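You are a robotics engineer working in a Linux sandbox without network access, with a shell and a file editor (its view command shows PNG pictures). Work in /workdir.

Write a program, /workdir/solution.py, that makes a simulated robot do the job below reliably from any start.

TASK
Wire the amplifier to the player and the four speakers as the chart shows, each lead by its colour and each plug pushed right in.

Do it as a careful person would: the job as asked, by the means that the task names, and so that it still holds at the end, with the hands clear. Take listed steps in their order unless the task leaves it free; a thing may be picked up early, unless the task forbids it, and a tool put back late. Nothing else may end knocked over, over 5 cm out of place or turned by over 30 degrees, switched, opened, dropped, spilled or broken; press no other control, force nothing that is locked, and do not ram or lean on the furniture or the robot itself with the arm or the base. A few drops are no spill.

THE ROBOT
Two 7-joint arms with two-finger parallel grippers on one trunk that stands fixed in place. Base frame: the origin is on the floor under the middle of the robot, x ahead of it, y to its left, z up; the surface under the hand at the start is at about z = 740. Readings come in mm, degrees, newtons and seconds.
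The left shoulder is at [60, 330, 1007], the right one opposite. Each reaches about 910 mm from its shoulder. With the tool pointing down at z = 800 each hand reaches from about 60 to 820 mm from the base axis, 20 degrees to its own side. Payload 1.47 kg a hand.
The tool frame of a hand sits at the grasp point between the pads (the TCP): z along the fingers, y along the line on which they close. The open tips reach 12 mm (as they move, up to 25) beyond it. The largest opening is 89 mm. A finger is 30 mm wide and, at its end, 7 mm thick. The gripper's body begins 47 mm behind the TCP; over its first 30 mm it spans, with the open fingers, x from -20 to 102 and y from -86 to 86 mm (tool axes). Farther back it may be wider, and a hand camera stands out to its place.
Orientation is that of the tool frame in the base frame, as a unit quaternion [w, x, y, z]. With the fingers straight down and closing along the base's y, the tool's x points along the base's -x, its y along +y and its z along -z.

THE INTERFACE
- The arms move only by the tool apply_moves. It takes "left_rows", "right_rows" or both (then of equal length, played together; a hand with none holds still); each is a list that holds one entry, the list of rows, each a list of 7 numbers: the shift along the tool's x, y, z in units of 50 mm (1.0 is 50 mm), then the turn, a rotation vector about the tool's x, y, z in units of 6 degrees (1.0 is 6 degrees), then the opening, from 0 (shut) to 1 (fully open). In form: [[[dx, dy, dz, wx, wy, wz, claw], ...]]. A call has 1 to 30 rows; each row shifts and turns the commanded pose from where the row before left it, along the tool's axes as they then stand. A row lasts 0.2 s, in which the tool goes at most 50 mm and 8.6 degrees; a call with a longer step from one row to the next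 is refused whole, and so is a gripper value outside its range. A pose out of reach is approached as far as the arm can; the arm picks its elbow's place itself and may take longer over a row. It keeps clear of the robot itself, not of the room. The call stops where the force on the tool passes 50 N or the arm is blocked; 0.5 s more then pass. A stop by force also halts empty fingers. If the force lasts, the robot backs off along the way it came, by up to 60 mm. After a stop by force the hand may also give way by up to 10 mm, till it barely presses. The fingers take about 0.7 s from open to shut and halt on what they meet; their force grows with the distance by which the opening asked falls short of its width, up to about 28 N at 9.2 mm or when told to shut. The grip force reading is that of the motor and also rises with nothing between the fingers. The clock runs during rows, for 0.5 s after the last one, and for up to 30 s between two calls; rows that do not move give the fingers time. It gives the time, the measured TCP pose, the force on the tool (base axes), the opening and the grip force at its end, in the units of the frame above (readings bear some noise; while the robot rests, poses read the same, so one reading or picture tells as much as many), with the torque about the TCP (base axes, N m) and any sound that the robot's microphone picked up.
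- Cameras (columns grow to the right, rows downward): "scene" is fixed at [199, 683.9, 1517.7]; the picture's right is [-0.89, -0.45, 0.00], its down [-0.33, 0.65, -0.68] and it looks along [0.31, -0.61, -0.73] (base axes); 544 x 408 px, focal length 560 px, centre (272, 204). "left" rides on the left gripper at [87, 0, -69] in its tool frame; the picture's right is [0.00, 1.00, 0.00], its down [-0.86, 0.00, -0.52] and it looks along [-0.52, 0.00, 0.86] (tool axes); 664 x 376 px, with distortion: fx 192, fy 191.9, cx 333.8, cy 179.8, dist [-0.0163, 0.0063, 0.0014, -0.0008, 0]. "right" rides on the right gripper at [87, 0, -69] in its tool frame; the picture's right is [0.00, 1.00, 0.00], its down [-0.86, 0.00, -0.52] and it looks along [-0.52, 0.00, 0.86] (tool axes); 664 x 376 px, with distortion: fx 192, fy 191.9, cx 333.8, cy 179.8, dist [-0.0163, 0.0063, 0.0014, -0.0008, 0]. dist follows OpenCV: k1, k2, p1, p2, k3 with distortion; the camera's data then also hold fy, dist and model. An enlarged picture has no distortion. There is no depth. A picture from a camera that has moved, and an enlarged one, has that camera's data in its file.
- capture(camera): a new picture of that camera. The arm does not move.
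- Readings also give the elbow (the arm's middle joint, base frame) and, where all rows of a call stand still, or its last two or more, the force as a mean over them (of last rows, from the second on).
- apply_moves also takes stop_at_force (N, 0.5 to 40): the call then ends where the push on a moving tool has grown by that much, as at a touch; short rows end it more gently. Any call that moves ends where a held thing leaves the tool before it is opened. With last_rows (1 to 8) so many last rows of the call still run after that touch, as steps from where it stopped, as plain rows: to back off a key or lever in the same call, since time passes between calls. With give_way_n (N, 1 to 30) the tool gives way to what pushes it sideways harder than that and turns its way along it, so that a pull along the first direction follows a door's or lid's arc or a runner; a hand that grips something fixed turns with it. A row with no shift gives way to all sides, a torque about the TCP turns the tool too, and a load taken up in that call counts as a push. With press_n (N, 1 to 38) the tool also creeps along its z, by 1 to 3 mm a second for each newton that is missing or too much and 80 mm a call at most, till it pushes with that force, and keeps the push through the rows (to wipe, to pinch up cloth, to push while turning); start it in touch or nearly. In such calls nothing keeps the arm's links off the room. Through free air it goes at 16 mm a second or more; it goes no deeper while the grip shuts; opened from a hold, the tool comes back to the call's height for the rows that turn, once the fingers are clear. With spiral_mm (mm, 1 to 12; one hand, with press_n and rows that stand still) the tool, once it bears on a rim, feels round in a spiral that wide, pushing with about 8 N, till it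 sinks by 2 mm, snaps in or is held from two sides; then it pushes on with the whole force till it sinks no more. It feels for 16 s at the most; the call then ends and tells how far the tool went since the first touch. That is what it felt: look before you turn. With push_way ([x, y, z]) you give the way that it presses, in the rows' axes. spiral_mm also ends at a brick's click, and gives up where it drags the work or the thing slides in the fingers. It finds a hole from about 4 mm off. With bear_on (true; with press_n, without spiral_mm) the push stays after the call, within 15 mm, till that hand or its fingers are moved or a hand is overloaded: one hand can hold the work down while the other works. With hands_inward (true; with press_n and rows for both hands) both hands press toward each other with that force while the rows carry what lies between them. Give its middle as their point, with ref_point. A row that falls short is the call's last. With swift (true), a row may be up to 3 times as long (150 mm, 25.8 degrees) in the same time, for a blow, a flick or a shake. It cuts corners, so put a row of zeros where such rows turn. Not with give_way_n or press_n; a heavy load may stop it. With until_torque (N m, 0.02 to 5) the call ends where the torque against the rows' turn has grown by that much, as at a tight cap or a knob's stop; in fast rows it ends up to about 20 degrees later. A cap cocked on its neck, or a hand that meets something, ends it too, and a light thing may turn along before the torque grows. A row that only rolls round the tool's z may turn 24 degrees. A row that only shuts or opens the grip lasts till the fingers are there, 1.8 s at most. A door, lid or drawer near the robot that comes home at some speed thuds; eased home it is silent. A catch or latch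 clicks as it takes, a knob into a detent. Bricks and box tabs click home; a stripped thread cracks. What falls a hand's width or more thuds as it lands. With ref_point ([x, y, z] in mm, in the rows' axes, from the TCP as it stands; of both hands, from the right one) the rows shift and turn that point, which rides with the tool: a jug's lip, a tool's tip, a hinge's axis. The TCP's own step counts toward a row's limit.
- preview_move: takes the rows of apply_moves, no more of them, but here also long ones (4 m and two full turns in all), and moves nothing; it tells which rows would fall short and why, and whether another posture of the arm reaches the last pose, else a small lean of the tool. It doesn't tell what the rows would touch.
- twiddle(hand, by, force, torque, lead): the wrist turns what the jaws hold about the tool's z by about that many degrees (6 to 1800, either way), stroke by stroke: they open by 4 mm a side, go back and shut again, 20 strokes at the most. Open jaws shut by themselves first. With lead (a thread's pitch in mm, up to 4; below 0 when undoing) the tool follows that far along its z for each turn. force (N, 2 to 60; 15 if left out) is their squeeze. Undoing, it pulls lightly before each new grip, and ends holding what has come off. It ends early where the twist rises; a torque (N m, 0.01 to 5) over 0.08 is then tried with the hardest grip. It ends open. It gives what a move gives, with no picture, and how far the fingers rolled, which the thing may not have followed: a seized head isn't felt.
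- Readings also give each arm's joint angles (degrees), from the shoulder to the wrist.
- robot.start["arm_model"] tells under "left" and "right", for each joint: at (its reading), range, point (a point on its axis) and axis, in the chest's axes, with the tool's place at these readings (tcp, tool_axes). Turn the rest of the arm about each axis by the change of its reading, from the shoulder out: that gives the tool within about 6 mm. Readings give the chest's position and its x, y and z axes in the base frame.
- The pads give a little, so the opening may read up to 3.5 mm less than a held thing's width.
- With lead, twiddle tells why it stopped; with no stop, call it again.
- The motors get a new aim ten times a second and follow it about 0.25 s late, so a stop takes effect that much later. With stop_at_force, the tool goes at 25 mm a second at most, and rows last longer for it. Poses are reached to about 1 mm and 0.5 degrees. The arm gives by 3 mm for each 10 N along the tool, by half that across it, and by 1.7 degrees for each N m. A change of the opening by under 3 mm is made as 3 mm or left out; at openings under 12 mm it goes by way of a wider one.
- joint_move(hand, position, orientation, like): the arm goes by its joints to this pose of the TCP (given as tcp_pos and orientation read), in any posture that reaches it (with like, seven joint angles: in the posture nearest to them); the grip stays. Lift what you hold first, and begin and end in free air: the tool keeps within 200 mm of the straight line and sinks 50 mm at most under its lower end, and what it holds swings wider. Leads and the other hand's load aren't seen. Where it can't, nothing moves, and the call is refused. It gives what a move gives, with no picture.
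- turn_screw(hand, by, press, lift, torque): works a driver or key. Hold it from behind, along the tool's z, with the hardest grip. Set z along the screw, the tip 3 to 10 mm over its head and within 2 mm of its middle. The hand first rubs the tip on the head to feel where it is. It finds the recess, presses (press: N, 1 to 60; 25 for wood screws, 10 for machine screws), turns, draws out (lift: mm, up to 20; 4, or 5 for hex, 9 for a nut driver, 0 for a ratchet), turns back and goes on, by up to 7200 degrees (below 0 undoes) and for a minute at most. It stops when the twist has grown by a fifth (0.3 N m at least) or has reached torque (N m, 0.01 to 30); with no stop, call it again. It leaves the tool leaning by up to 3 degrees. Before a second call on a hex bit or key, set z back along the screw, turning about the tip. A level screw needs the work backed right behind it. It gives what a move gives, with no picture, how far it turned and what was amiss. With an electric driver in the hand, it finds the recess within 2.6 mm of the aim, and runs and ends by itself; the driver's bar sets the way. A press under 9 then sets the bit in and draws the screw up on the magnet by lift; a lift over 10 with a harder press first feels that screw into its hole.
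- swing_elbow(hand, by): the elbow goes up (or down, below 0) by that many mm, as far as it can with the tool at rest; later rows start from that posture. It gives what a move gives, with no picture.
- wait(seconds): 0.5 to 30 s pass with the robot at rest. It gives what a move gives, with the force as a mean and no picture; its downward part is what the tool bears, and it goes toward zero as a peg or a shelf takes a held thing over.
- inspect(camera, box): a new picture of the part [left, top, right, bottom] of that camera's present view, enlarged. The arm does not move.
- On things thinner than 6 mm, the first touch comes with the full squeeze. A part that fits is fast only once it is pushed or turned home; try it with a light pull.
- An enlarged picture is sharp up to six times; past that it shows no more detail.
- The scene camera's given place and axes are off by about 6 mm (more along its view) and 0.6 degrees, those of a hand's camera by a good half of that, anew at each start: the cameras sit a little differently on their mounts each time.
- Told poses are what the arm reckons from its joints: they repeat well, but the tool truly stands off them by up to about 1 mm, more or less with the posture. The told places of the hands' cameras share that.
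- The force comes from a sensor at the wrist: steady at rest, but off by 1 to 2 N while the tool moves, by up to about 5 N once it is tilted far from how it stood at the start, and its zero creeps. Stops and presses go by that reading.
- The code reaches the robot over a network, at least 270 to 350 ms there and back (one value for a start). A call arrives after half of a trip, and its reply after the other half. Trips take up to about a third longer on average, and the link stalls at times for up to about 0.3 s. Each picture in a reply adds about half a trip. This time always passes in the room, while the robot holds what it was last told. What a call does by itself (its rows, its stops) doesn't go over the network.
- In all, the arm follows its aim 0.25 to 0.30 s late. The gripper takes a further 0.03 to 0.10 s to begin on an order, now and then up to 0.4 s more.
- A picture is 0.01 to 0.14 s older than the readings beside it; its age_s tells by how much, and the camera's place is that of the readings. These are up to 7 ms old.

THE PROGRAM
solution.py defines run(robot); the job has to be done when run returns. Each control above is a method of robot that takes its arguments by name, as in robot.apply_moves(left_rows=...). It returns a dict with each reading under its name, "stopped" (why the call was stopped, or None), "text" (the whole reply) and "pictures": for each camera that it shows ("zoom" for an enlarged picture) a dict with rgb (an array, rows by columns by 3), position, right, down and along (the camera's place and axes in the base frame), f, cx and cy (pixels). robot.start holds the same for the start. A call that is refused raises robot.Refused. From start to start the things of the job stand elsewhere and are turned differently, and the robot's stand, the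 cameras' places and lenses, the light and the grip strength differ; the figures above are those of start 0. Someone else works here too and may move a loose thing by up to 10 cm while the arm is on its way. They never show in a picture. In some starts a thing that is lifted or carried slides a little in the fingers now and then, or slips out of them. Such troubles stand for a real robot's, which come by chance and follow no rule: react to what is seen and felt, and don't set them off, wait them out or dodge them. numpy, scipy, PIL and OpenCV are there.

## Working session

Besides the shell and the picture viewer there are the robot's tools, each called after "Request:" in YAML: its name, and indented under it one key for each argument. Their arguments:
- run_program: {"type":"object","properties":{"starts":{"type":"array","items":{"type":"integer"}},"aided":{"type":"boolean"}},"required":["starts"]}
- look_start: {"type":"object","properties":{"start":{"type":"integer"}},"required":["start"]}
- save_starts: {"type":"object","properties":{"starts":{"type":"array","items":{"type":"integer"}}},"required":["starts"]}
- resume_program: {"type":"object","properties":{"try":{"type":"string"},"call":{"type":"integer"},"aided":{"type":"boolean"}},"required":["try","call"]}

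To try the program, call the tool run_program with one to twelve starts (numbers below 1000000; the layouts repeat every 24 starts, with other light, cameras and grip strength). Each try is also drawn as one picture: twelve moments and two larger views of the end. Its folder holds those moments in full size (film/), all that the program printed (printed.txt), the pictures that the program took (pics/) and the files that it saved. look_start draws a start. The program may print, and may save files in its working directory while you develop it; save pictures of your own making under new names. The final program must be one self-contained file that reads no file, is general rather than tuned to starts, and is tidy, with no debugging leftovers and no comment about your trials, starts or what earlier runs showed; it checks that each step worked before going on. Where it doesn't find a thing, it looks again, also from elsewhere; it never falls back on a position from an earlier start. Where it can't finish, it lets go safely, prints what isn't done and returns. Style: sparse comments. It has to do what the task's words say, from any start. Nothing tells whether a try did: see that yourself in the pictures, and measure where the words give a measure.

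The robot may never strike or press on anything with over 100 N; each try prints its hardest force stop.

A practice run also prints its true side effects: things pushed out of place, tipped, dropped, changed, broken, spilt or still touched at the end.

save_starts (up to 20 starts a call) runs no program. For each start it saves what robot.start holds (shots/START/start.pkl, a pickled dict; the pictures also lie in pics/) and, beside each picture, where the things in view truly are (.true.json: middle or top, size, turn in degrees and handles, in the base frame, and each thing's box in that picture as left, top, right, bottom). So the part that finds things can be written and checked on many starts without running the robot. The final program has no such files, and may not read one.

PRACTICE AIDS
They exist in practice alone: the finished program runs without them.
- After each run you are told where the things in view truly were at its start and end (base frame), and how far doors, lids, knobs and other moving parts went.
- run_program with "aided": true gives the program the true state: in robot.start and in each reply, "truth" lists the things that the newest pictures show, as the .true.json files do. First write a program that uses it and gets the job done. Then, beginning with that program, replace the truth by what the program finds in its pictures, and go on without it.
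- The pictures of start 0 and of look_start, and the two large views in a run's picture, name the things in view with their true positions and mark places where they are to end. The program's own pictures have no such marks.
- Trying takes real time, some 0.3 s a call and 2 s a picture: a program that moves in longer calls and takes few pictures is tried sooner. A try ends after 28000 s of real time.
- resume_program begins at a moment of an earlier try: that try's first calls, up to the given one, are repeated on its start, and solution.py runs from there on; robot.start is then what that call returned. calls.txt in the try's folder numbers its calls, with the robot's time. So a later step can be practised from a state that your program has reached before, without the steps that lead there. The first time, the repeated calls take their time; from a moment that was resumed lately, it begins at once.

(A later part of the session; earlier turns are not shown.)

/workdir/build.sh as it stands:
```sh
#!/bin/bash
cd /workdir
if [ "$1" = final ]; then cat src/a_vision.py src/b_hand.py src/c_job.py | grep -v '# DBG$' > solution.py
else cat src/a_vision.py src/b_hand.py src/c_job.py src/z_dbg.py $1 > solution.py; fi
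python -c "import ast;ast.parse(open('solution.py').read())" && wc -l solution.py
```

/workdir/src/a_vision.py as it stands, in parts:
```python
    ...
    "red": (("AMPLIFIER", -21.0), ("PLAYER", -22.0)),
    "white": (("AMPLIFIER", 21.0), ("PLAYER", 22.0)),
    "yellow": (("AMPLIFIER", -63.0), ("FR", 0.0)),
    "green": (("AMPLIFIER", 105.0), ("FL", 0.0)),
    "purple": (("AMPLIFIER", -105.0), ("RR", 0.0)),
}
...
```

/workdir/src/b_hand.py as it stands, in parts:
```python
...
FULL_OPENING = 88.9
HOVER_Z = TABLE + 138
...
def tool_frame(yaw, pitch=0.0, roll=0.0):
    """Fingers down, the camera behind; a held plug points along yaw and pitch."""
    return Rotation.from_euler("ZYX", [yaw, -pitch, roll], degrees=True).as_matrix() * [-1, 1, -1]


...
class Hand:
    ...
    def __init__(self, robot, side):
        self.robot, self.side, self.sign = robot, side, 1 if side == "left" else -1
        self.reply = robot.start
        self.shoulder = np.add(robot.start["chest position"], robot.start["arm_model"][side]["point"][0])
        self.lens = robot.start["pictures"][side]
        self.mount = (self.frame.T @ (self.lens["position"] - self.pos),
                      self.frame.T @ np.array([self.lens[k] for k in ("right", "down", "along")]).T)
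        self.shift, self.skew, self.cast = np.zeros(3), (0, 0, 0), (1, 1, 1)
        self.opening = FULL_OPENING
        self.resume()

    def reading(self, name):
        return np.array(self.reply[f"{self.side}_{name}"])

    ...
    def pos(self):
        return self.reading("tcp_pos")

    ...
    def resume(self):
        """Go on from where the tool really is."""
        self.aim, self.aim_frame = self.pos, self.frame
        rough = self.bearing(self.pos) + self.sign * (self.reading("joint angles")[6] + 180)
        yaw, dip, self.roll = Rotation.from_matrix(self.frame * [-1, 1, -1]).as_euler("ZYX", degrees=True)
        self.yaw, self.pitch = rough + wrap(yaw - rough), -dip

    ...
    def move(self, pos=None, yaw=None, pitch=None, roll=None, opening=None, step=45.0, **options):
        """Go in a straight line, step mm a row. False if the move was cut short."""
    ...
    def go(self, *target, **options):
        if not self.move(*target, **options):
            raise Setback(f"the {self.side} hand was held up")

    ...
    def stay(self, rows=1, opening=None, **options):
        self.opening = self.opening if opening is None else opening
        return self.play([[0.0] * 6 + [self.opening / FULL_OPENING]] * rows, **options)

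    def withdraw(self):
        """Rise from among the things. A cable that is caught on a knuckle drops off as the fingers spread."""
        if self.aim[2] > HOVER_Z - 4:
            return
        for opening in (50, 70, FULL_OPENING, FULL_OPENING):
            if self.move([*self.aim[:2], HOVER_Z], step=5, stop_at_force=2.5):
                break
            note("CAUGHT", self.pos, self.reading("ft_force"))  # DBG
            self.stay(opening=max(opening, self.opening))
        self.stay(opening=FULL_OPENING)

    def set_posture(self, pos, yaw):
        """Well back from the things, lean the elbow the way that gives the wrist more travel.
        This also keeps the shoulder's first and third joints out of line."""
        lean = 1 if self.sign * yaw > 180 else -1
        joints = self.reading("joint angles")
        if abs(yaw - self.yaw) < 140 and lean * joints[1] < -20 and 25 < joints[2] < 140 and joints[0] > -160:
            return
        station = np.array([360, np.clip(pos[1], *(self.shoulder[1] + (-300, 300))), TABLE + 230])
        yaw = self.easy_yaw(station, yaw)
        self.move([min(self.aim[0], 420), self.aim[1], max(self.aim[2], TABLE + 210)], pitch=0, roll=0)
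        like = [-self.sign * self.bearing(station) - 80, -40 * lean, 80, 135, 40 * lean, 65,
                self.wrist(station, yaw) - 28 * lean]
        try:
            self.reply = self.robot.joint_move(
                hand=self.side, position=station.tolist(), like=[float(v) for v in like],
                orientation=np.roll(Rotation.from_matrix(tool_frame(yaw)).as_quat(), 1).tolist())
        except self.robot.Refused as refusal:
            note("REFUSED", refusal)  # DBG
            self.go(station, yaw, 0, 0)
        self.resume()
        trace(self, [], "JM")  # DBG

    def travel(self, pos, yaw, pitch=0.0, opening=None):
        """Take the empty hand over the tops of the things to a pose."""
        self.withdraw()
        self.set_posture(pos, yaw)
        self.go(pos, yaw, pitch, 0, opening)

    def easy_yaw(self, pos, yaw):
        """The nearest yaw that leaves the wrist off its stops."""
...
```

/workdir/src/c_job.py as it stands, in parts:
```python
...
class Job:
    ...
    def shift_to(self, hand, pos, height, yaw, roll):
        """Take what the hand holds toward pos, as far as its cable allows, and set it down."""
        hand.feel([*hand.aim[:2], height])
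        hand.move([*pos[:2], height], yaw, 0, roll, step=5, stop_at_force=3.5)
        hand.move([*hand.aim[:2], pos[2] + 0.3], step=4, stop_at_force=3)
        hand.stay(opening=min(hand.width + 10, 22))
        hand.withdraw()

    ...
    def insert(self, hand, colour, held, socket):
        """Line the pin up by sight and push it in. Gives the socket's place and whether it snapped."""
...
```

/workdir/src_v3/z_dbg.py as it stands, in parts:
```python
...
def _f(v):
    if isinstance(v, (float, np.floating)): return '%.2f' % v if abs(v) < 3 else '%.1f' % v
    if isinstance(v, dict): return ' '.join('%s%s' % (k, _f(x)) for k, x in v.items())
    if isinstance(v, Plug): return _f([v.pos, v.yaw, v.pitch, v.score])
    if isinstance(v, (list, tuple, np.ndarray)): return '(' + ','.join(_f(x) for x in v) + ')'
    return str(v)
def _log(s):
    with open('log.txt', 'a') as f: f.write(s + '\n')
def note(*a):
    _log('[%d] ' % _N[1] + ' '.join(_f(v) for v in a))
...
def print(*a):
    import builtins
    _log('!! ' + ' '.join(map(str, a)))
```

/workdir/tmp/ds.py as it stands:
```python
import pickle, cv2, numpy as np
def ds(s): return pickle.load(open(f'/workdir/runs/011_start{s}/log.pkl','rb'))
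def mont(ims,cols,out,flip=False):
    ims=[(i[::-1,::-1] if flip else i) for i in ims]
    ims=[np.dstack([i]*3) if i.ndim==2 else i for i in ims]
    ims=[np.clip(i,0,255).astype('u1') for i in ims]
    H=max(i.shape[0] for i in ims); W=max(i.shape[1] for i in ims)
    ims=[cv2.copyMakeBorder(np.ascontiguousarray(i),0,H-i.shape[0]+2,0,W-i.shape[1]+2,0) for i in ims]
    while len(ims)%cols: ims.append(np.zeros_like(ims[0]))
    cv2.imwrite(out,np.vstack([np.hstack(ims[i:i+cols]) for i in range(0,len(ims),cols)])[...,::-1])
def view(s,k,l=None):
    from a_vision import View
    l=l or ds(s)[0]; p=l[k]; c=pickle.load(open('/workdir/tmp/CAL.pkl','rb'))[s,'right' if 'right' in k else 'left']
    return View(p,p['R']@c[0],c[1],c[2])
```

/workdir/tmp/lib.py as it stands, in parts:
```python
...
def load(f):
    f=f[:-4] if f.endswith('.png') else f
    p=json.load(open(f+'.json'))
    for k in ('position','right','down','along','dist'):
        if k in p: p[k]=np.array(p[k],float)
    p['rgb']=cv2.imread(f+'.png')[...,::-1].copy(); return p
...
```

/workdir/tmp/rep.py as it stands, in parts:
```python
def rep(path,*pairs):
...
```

View /workdir/tmp/m0.png

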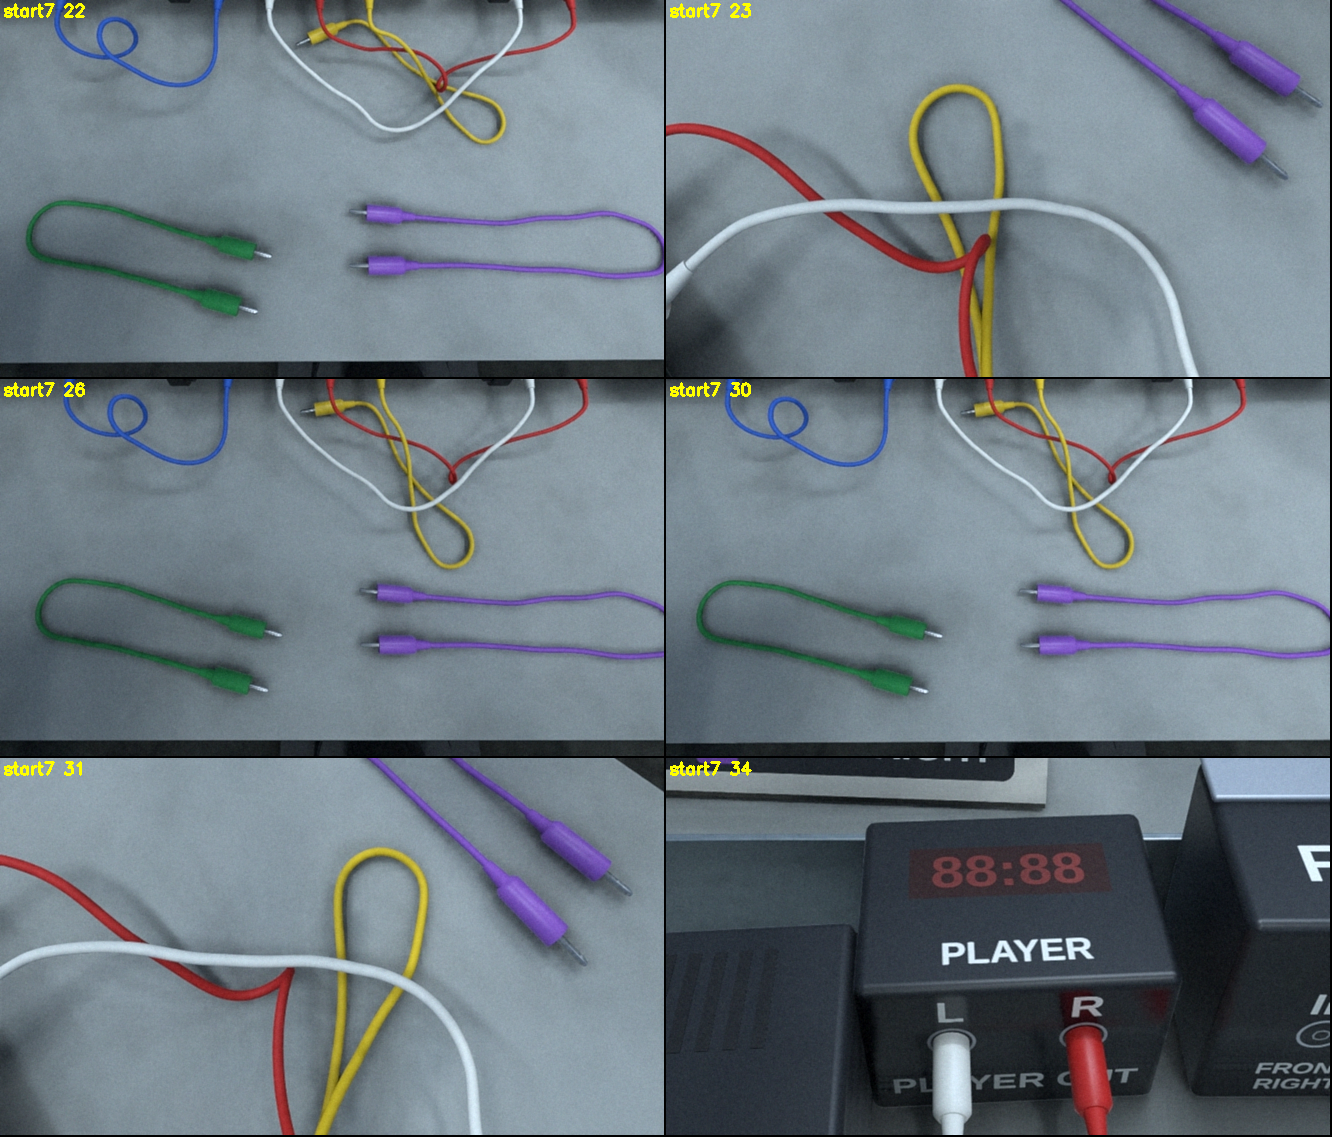

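```bash
cd /workdir; awk '$2>1075 && $2<1096' runs/022_start7/calls.txt | cut -c1-160; head -3 runs/022_start7/calls.txt; cat > tmp/x_hook.py <<'E'
def run(robot):
    def show(tag, r):
        _log('%s %s F%s w%s %s' % (tag, _f(r['right_tcp_pos']), _f(r['right_ft_force']), r['right_grip_width'], r['stopped']))
    def pics(tag):
        p = robot.inspect(camera='right', box=[200, 70, 470, 330])['pictures']['zoom']['rgb']
        Image.fromarray(p).save('h_%s.png' % tag)
        p = robot.inspect(camera='left', box=[220, 60, 450, 260])['pictures']['zoom']['rgb']
        Image.fromarray(p).save('s_%s.png' % tag)
    q = lambda f: np.roll(Rotation.from_matrix(f).as_quat(), 1).tolist()
    robot.joint_move(hand='left', position=[330, 190, 900], orientation=q(tool_frame(-75, 85)))
    show('start', robot.start); pics('0')
    op = 12.4 / 88.9
    for i in range(1, 4):
        r = robot.apply_moves(right_rows=[[[0, 0, -0.1, 0, 0, 0, op]] * 5], stop_at_force=2.5)
        show('up%d' % i, r); pics(str(i))
        if r['stopped']: break
    r = robot.apply_moves(right_rows=[[[0, 0, 0, 0, 0, 0, 1]] * 3]); show('open', r); pics('7')
E
./build.sh tmp/x_hook.py
```

```text
513 1076.1 s apply_moves
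514 1078.0 s apply_moves
515 1082.5 s apply_moves
516 1084.5 s apply_moves
517 1086.6 s apply_moves
518 1090.8 s apply_moves
519 1092.3 s apply_moves
520 1093.9 s apply_moves
1 2.8 s apply_moves
2 3.9 s apply_moves
3 7.3 s joint_move
1439 solution.py
```

Request:
resume_program:
  try: "022_start7"
  call: 517

```text
start 7: the program ran to its end; ended at 1108 s after 12 calls; force stops 0; side effects: wi yellow lead is still touched; picture: runs/023_start7/film.png
truly, at the start (base frame, mm): white audio lead middle [395.0, 231.0, 743.0]; white jack plug middle [396.0, 132.0, 746.0], turned 170.0 degrees; white jack plug middle [360.0, 138.0, 746.0], turned 170.0 degrees; red audio lead middle [488.0, -75.0, 743.0]; red jack plug middle [504.0, 24.0, 746.0], turned 1.0 degrees; red jack plug middle [468.0, 23.0, 746.0], turned -179.0 degrees; green audio lead middle [321.0, 276.0, 743.0]; green jack plug middle [317.0, 177.0, 746.0], turned 167.0 degrees; green jack plug middle [282.0, 185.0, 746.0], turned 167.0 degrees; blue audio lead middle [448.0, 300.0, 755.0]; blue jack plug middle [496.0, 256.0, 746.0], turned -163.0 degrees; blue jack plug middle [461.0, 245.0, 746.0], turned 18.0 degrees; yellow audio lead middle [450.0, 12.0, 742.0]; yellow jack plug middle [489.0, 115.0, 746.0], turned 21.0 degrees; yellow jack plug middle [456.0, 102.0, 746.0], turned -159.0 degrees; purple audio lead middle [322.0, -55.0, 742.0]
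truly, at the end (base frame, mm): white audio lead middle [444.0, 56.0, 788.0]; white jack plug middle [523.0, 159.0, 785.0], turned 92.0 degrees; white jack plug middle [524.0, -49.0, 785.0], turned -91.0 degrees; red audio lead middle [462.0, 12.0, 767.0]; red jack plug middle [523.0, 117.0, 785.0], turned -89.0 degrees; red jack plug middle [524.0, -93.0, 785.0], turned -90.0 degrees; green audio lead middle [321.0, 276.0, 743.0]; green jack plug middle [317.0, 177.0, 746.0], turned 167.0 degrees; blue audio lead middle [464.0, 262.0, 786.0]; blue jack plug middle [524.0, 333.0, 785.0], turned -118.0 degrees; blue jack plug middle [523.0, 202.0, 785.0], turned -92.0 degrees; yellow audio lead middle [415.0, 13.0, 787.0]; yellow jack plug middle [454.0, 75.0, 746.0], turned -176.0 degrees; yellow jack plug middle [523.0, 75.0, 785.0], turned -88.0 degrees; purple audio lead middle [319.0, -54.0, 742.0]; purple jack plug middle [340.0, 69.0, 746.0], turned -5.0 degrees
```

```bash
cd /workdir; cat runs/023_start7/log.txt; python - <<'E'
import sys; sys.path[:0]=['tmp']
from ds import mont
import cv2,numpy as np,glob
from PIL import Image
ims=[]
for t in '0','2','3','7':
    for k in 'hs':
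        try: im=np.array(Image.open('runs/023_start7/%s_%s.png'%(k,t)))
        except Exception: continue
        im=cv2.resize(im[::-1,::-1],(440,380)); cv2.putText(im,k+t,(3,16),0,.6,(255,255,0),2); ims.append(im)
mont(ims,4,'/workdir/tmp/m0.png')
E
```

```text
start (397.1,-62.2,769.2) F(0.50,-0.20,0.30) w12.7 None
up1 (395.8,-65.6,792.0) F(0.40,0.10,0.10) w12.7 None
up2 (395.5,-65.0,814.3) F(0.50,-0.20,-0.10) w12.7 stopped in row 5 (right hand): the force on the tool changed by as much as was asked; the commanded pose now lies on the row's line, as far along as the tool got
open (396.5,-65.2,815.2) F(2.20,0.70,-0.70) w88.7 None
```

View /workdir/tmp/m0.png

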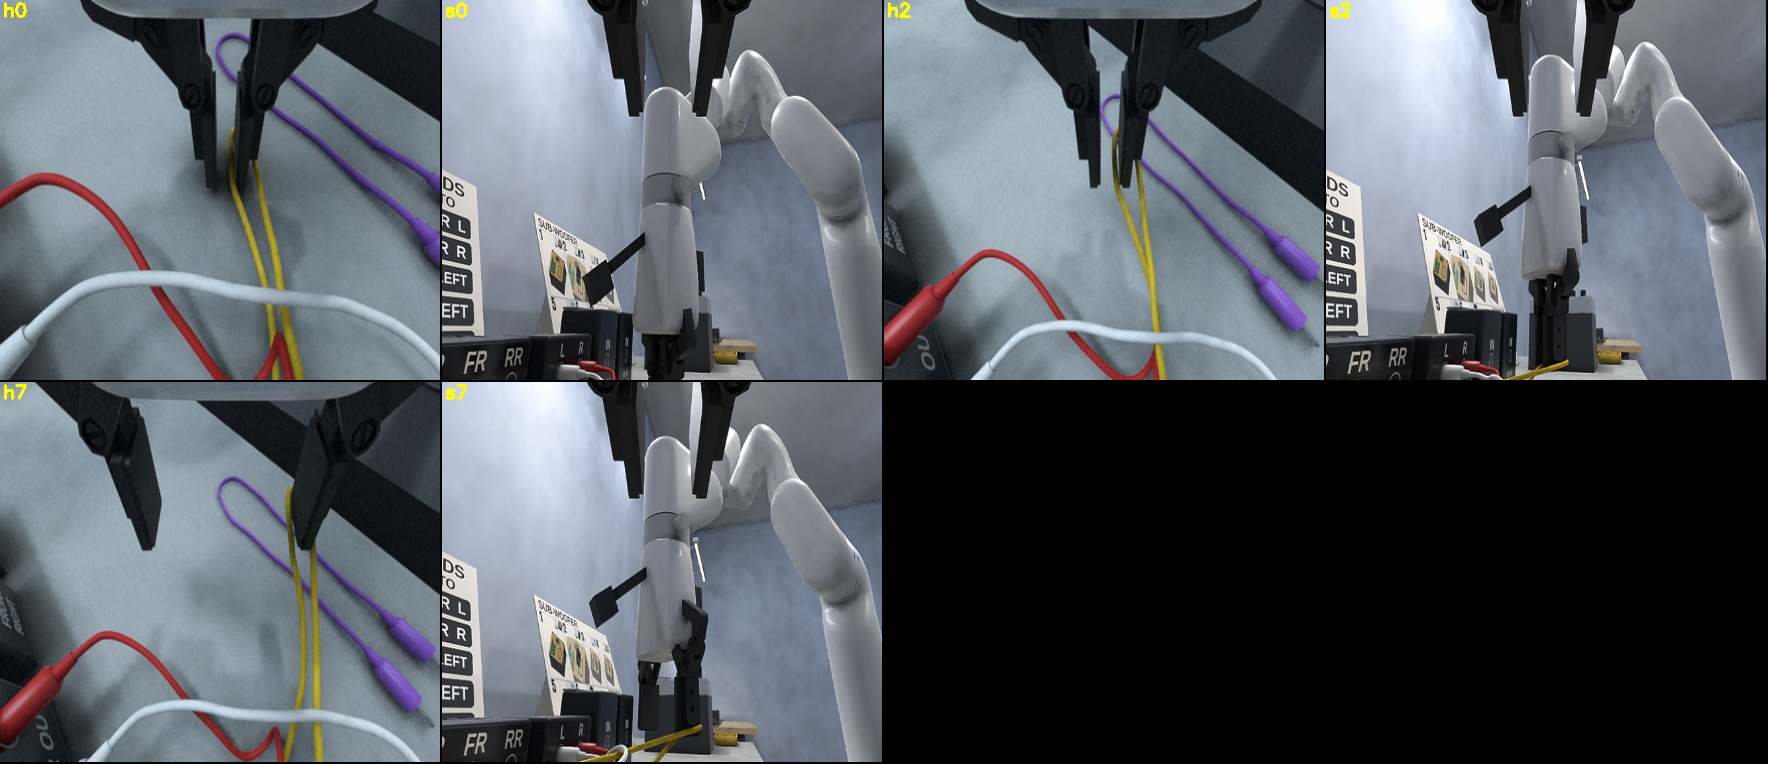

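```bash
cd /workdir; python - <<'E'
import json,glob,numpy as np
for s in range(24):
    seen={}
    for f in glob.glob('shots/%d/pics/*.true.json'%s):
        for t in json.load(open(f))['things']:
            seen[(t['name'],tuple(t.get('centre',())))]=t
    amp=[t for t in seen.values() if t['name'].lower().startswith('amplifier')]
    out={}
    for (n,c),t in seen.items():
        if 'jack plug' in n: out.setdefault(n.split()[0],[]).append(c)
    print(s,' '.join('%s:%s'%(k[:3],'/'.join('%d,%d'%(c[0],c[1]) for c in sorted(v,reverse=True))) for k,v in sorted(out.items(),key=lambda kv:-max(c[0] for c in kv[1]))))
E
grep -h "pushed AMP" runs/020_*/log.txt runs/019_*/log.txt | head -0; for d in runs/019_* runs/020_*; do echo -n "${d##*start}:$(grep -m1 'pushed AMP' $d/log.txt | awk '{print $4}') "; done
```

```text
0 red:420,-23/385,-15 blu:387,84/351,89 whi:361,181/320,167 gre:279,187/247,203 yel:273,114/237,114
1 red:437,65/401,64 blu:434,144/399,149 yel:359,27/328,28 whi:351,212/325,201 gre:340,128/305,121
2 red:500,28/464,32 blu:448,116/418,97 yel:425,-2/389,-4 whi:397,169/361,166 gre:316,216/280,216
3 red:426,19/396,47 blu:410,189/374,188 yel:353,9/319,7 whi:348,87/312,83 gre:255,125/219,123
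4 blu:522,80/487,88 red:519,-41/484,-36 whi:443,247/413,267 yel:421,115/386,119 gre:382,198/348,210
5 blu:498,197/462,192 red:487,32/452,42 whi:407,165/371,169 yel:403,36/369,36 gre:320,226/291,204
6 red:433,-46/398,-38 blu:417,104/389,83 yel:361,-60/325,-56 whi:349,234/313,233 gre:323,123/288,114
7 red:504,24/468,23 blu:496,256/461,245 yel:489,115/456,102 whi:396,132/360,138 gre:317,177/282,185
8 red:519,1/483,4 blu:511,101/480,119 whi:453,250/423,232 yel:380,86/344,80 gre:370,224/334,237
9 red:483,104/449,92 blu:483,221/447,221 yel:406,97/371,89 whi:398,165/363,170 gre:317,286/282,277
10 blu:435,153/399,156 red:424,41/388,47 yel:364,123/328,118 whi:348,204/313,196 gre:267,135/231,131
11 blu:527,258/494,271 red:520,149/485,159 yel:456,65/421,55 whi:442,299/407,308 gre:415,194/384,211
12 red:457,139/422,135 blu:422,338/386,337 whi:354,224/318,219 gre:284,327/248,325 yel:276,205/240,210
13 yel:430,122/397,110 blu:423,32/387,36 whi:354,202/318,208 red:345,91/309,91 gre:260,168/225,175
14 red:430,46/396,56 blu:419,156/387,173 yel:364,-64/331,-78 whi:348,94/304,94 gre:265,102/233,125
15 red:418,-10/383,-15 blu:404,90/370,100 yel:371,17/342,29 whi:365,220/330,224 gre:320,97/284,102
16 blu:431,105/401,86 red:424,-20/390,-8 whi:351,235/315,232 yel:348,6/314,12 gre:308,125/275,140
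17 red:532,45/497,48 blu:519,137/484,145 yel:458,-11/422,-12 whi:441,161/408,167 gre:370,109/335,117
18 blu:537,204/501,202 red:529,22/494,27 yel:445,21/409,19 whi:442,162/406,164 gre:373,130/337,135
19 blu:539,207/504,213 red:529,42/498,24 whi:453,142/417,142 yel:441,-41/412,-37 gre:369,156/335,144
20 blu:474,174/438,177 red:471,54/435,54 yel:398,-13/362,-13 whi:388,224/354,211 gre:341,115/305,108
21 blu:430,234/397,248 red:424,33/388,36 yel:350,12/314,11 whi:348,92/314,103 gre:271,224/235,232
22 blu:532,71/498,85 red:530,-51/495,-58 whi:449,102/413,102 yel:369,107/336,93 gre:363,203/327,206
23 blu:543,89/508,82 red:529,-8/493,-3 yel:464,90/430,79 whi:447,161/411,165 gre:367,175/333,186
0:486.0 1:486.4 10:485.7 4:585.6 11:585.9 12:486.2 13:485.9 14:485.6 15:485.0 2:535.7 3:486.0 5:535.4 6:485.5 7:535.7 8:586.1 9:535.8 
```

```bash
cd /workdir; python - <<'E'
import sys; sys.path.insert(0,'tmp')
from rep import rep
rep('src/a_vision.py',
'''    "white": (("AMPLIFIER", 21.0), ("PLAYER", 22.0)),
    "yellow": (("AMPLIFIER", -63.0), ("FR", 0.0)),
''','''    "yellow": (("AMPLIFIER", -63.0), ("FR", 0.0)),
    "white": (("AMPLIFIER", 21.0), ("PLAYER", 22.0)),
''')
rep('src/b_hand.py',
'''        self.opening = FULL_OPENING
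        self.resume()''','''        self.opening, self.idle_force = FULL_OPENING, self.reading("ft_force")
        self.resume()''',
('    def withdraw(self','    def set_posture'),'''    def give_slack(self):
        """Go a little way with whatever pulls on the hand."""
        pull = (self.reading("ft_force") - self.idle_force) * (1, 1, 0)
        self.move(self.aim + 18 * pull / max(np.linalg.norm(pull), 0.8), step=5, stop_at_force=4)

    def withdraw(self):
        """Rise from among the things. A cable caught on a finger drops off when slack, or as the fingers spread."""
        if self.aim[2] > HOVER_Z - 4:
            return
        for opening in (35, 50, 70, FULL_OPENING, FULL_OPENING):
            if self.move([*self.aim[:2], HOVER_Z], step=5, stop_at_force=2.5):
                break
            note("CAUGHT", self.pos, self.reading("ft_force") - self.idle_force)  # DBG
            self.give_slack()
            self.stay(opening=max(opening, self.opening))
        self.stay(opening=FULL_OPENING)

''',
'''        self.go(pos, yaw, pitch, 0, opening)
''','''        self.go(pos, yaw, pitch, 0, opening)
        self.idle_force = self.reading("ft_force")
''')
rep('src/c_job.py',
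'''        hand.move([*pos[:2], height], yaw, 0, roll, step=5, stop_at_force=3.5)
''','''        if not hand.move([*pos[:2], height], yaw, 0, roll, step=5, stop_at_force=3.5):
            hand.give_slack()
''')
E
./build.sh; rm -rf src_v4; cp -r src src_v4
```

```text
1430 solution.py
```

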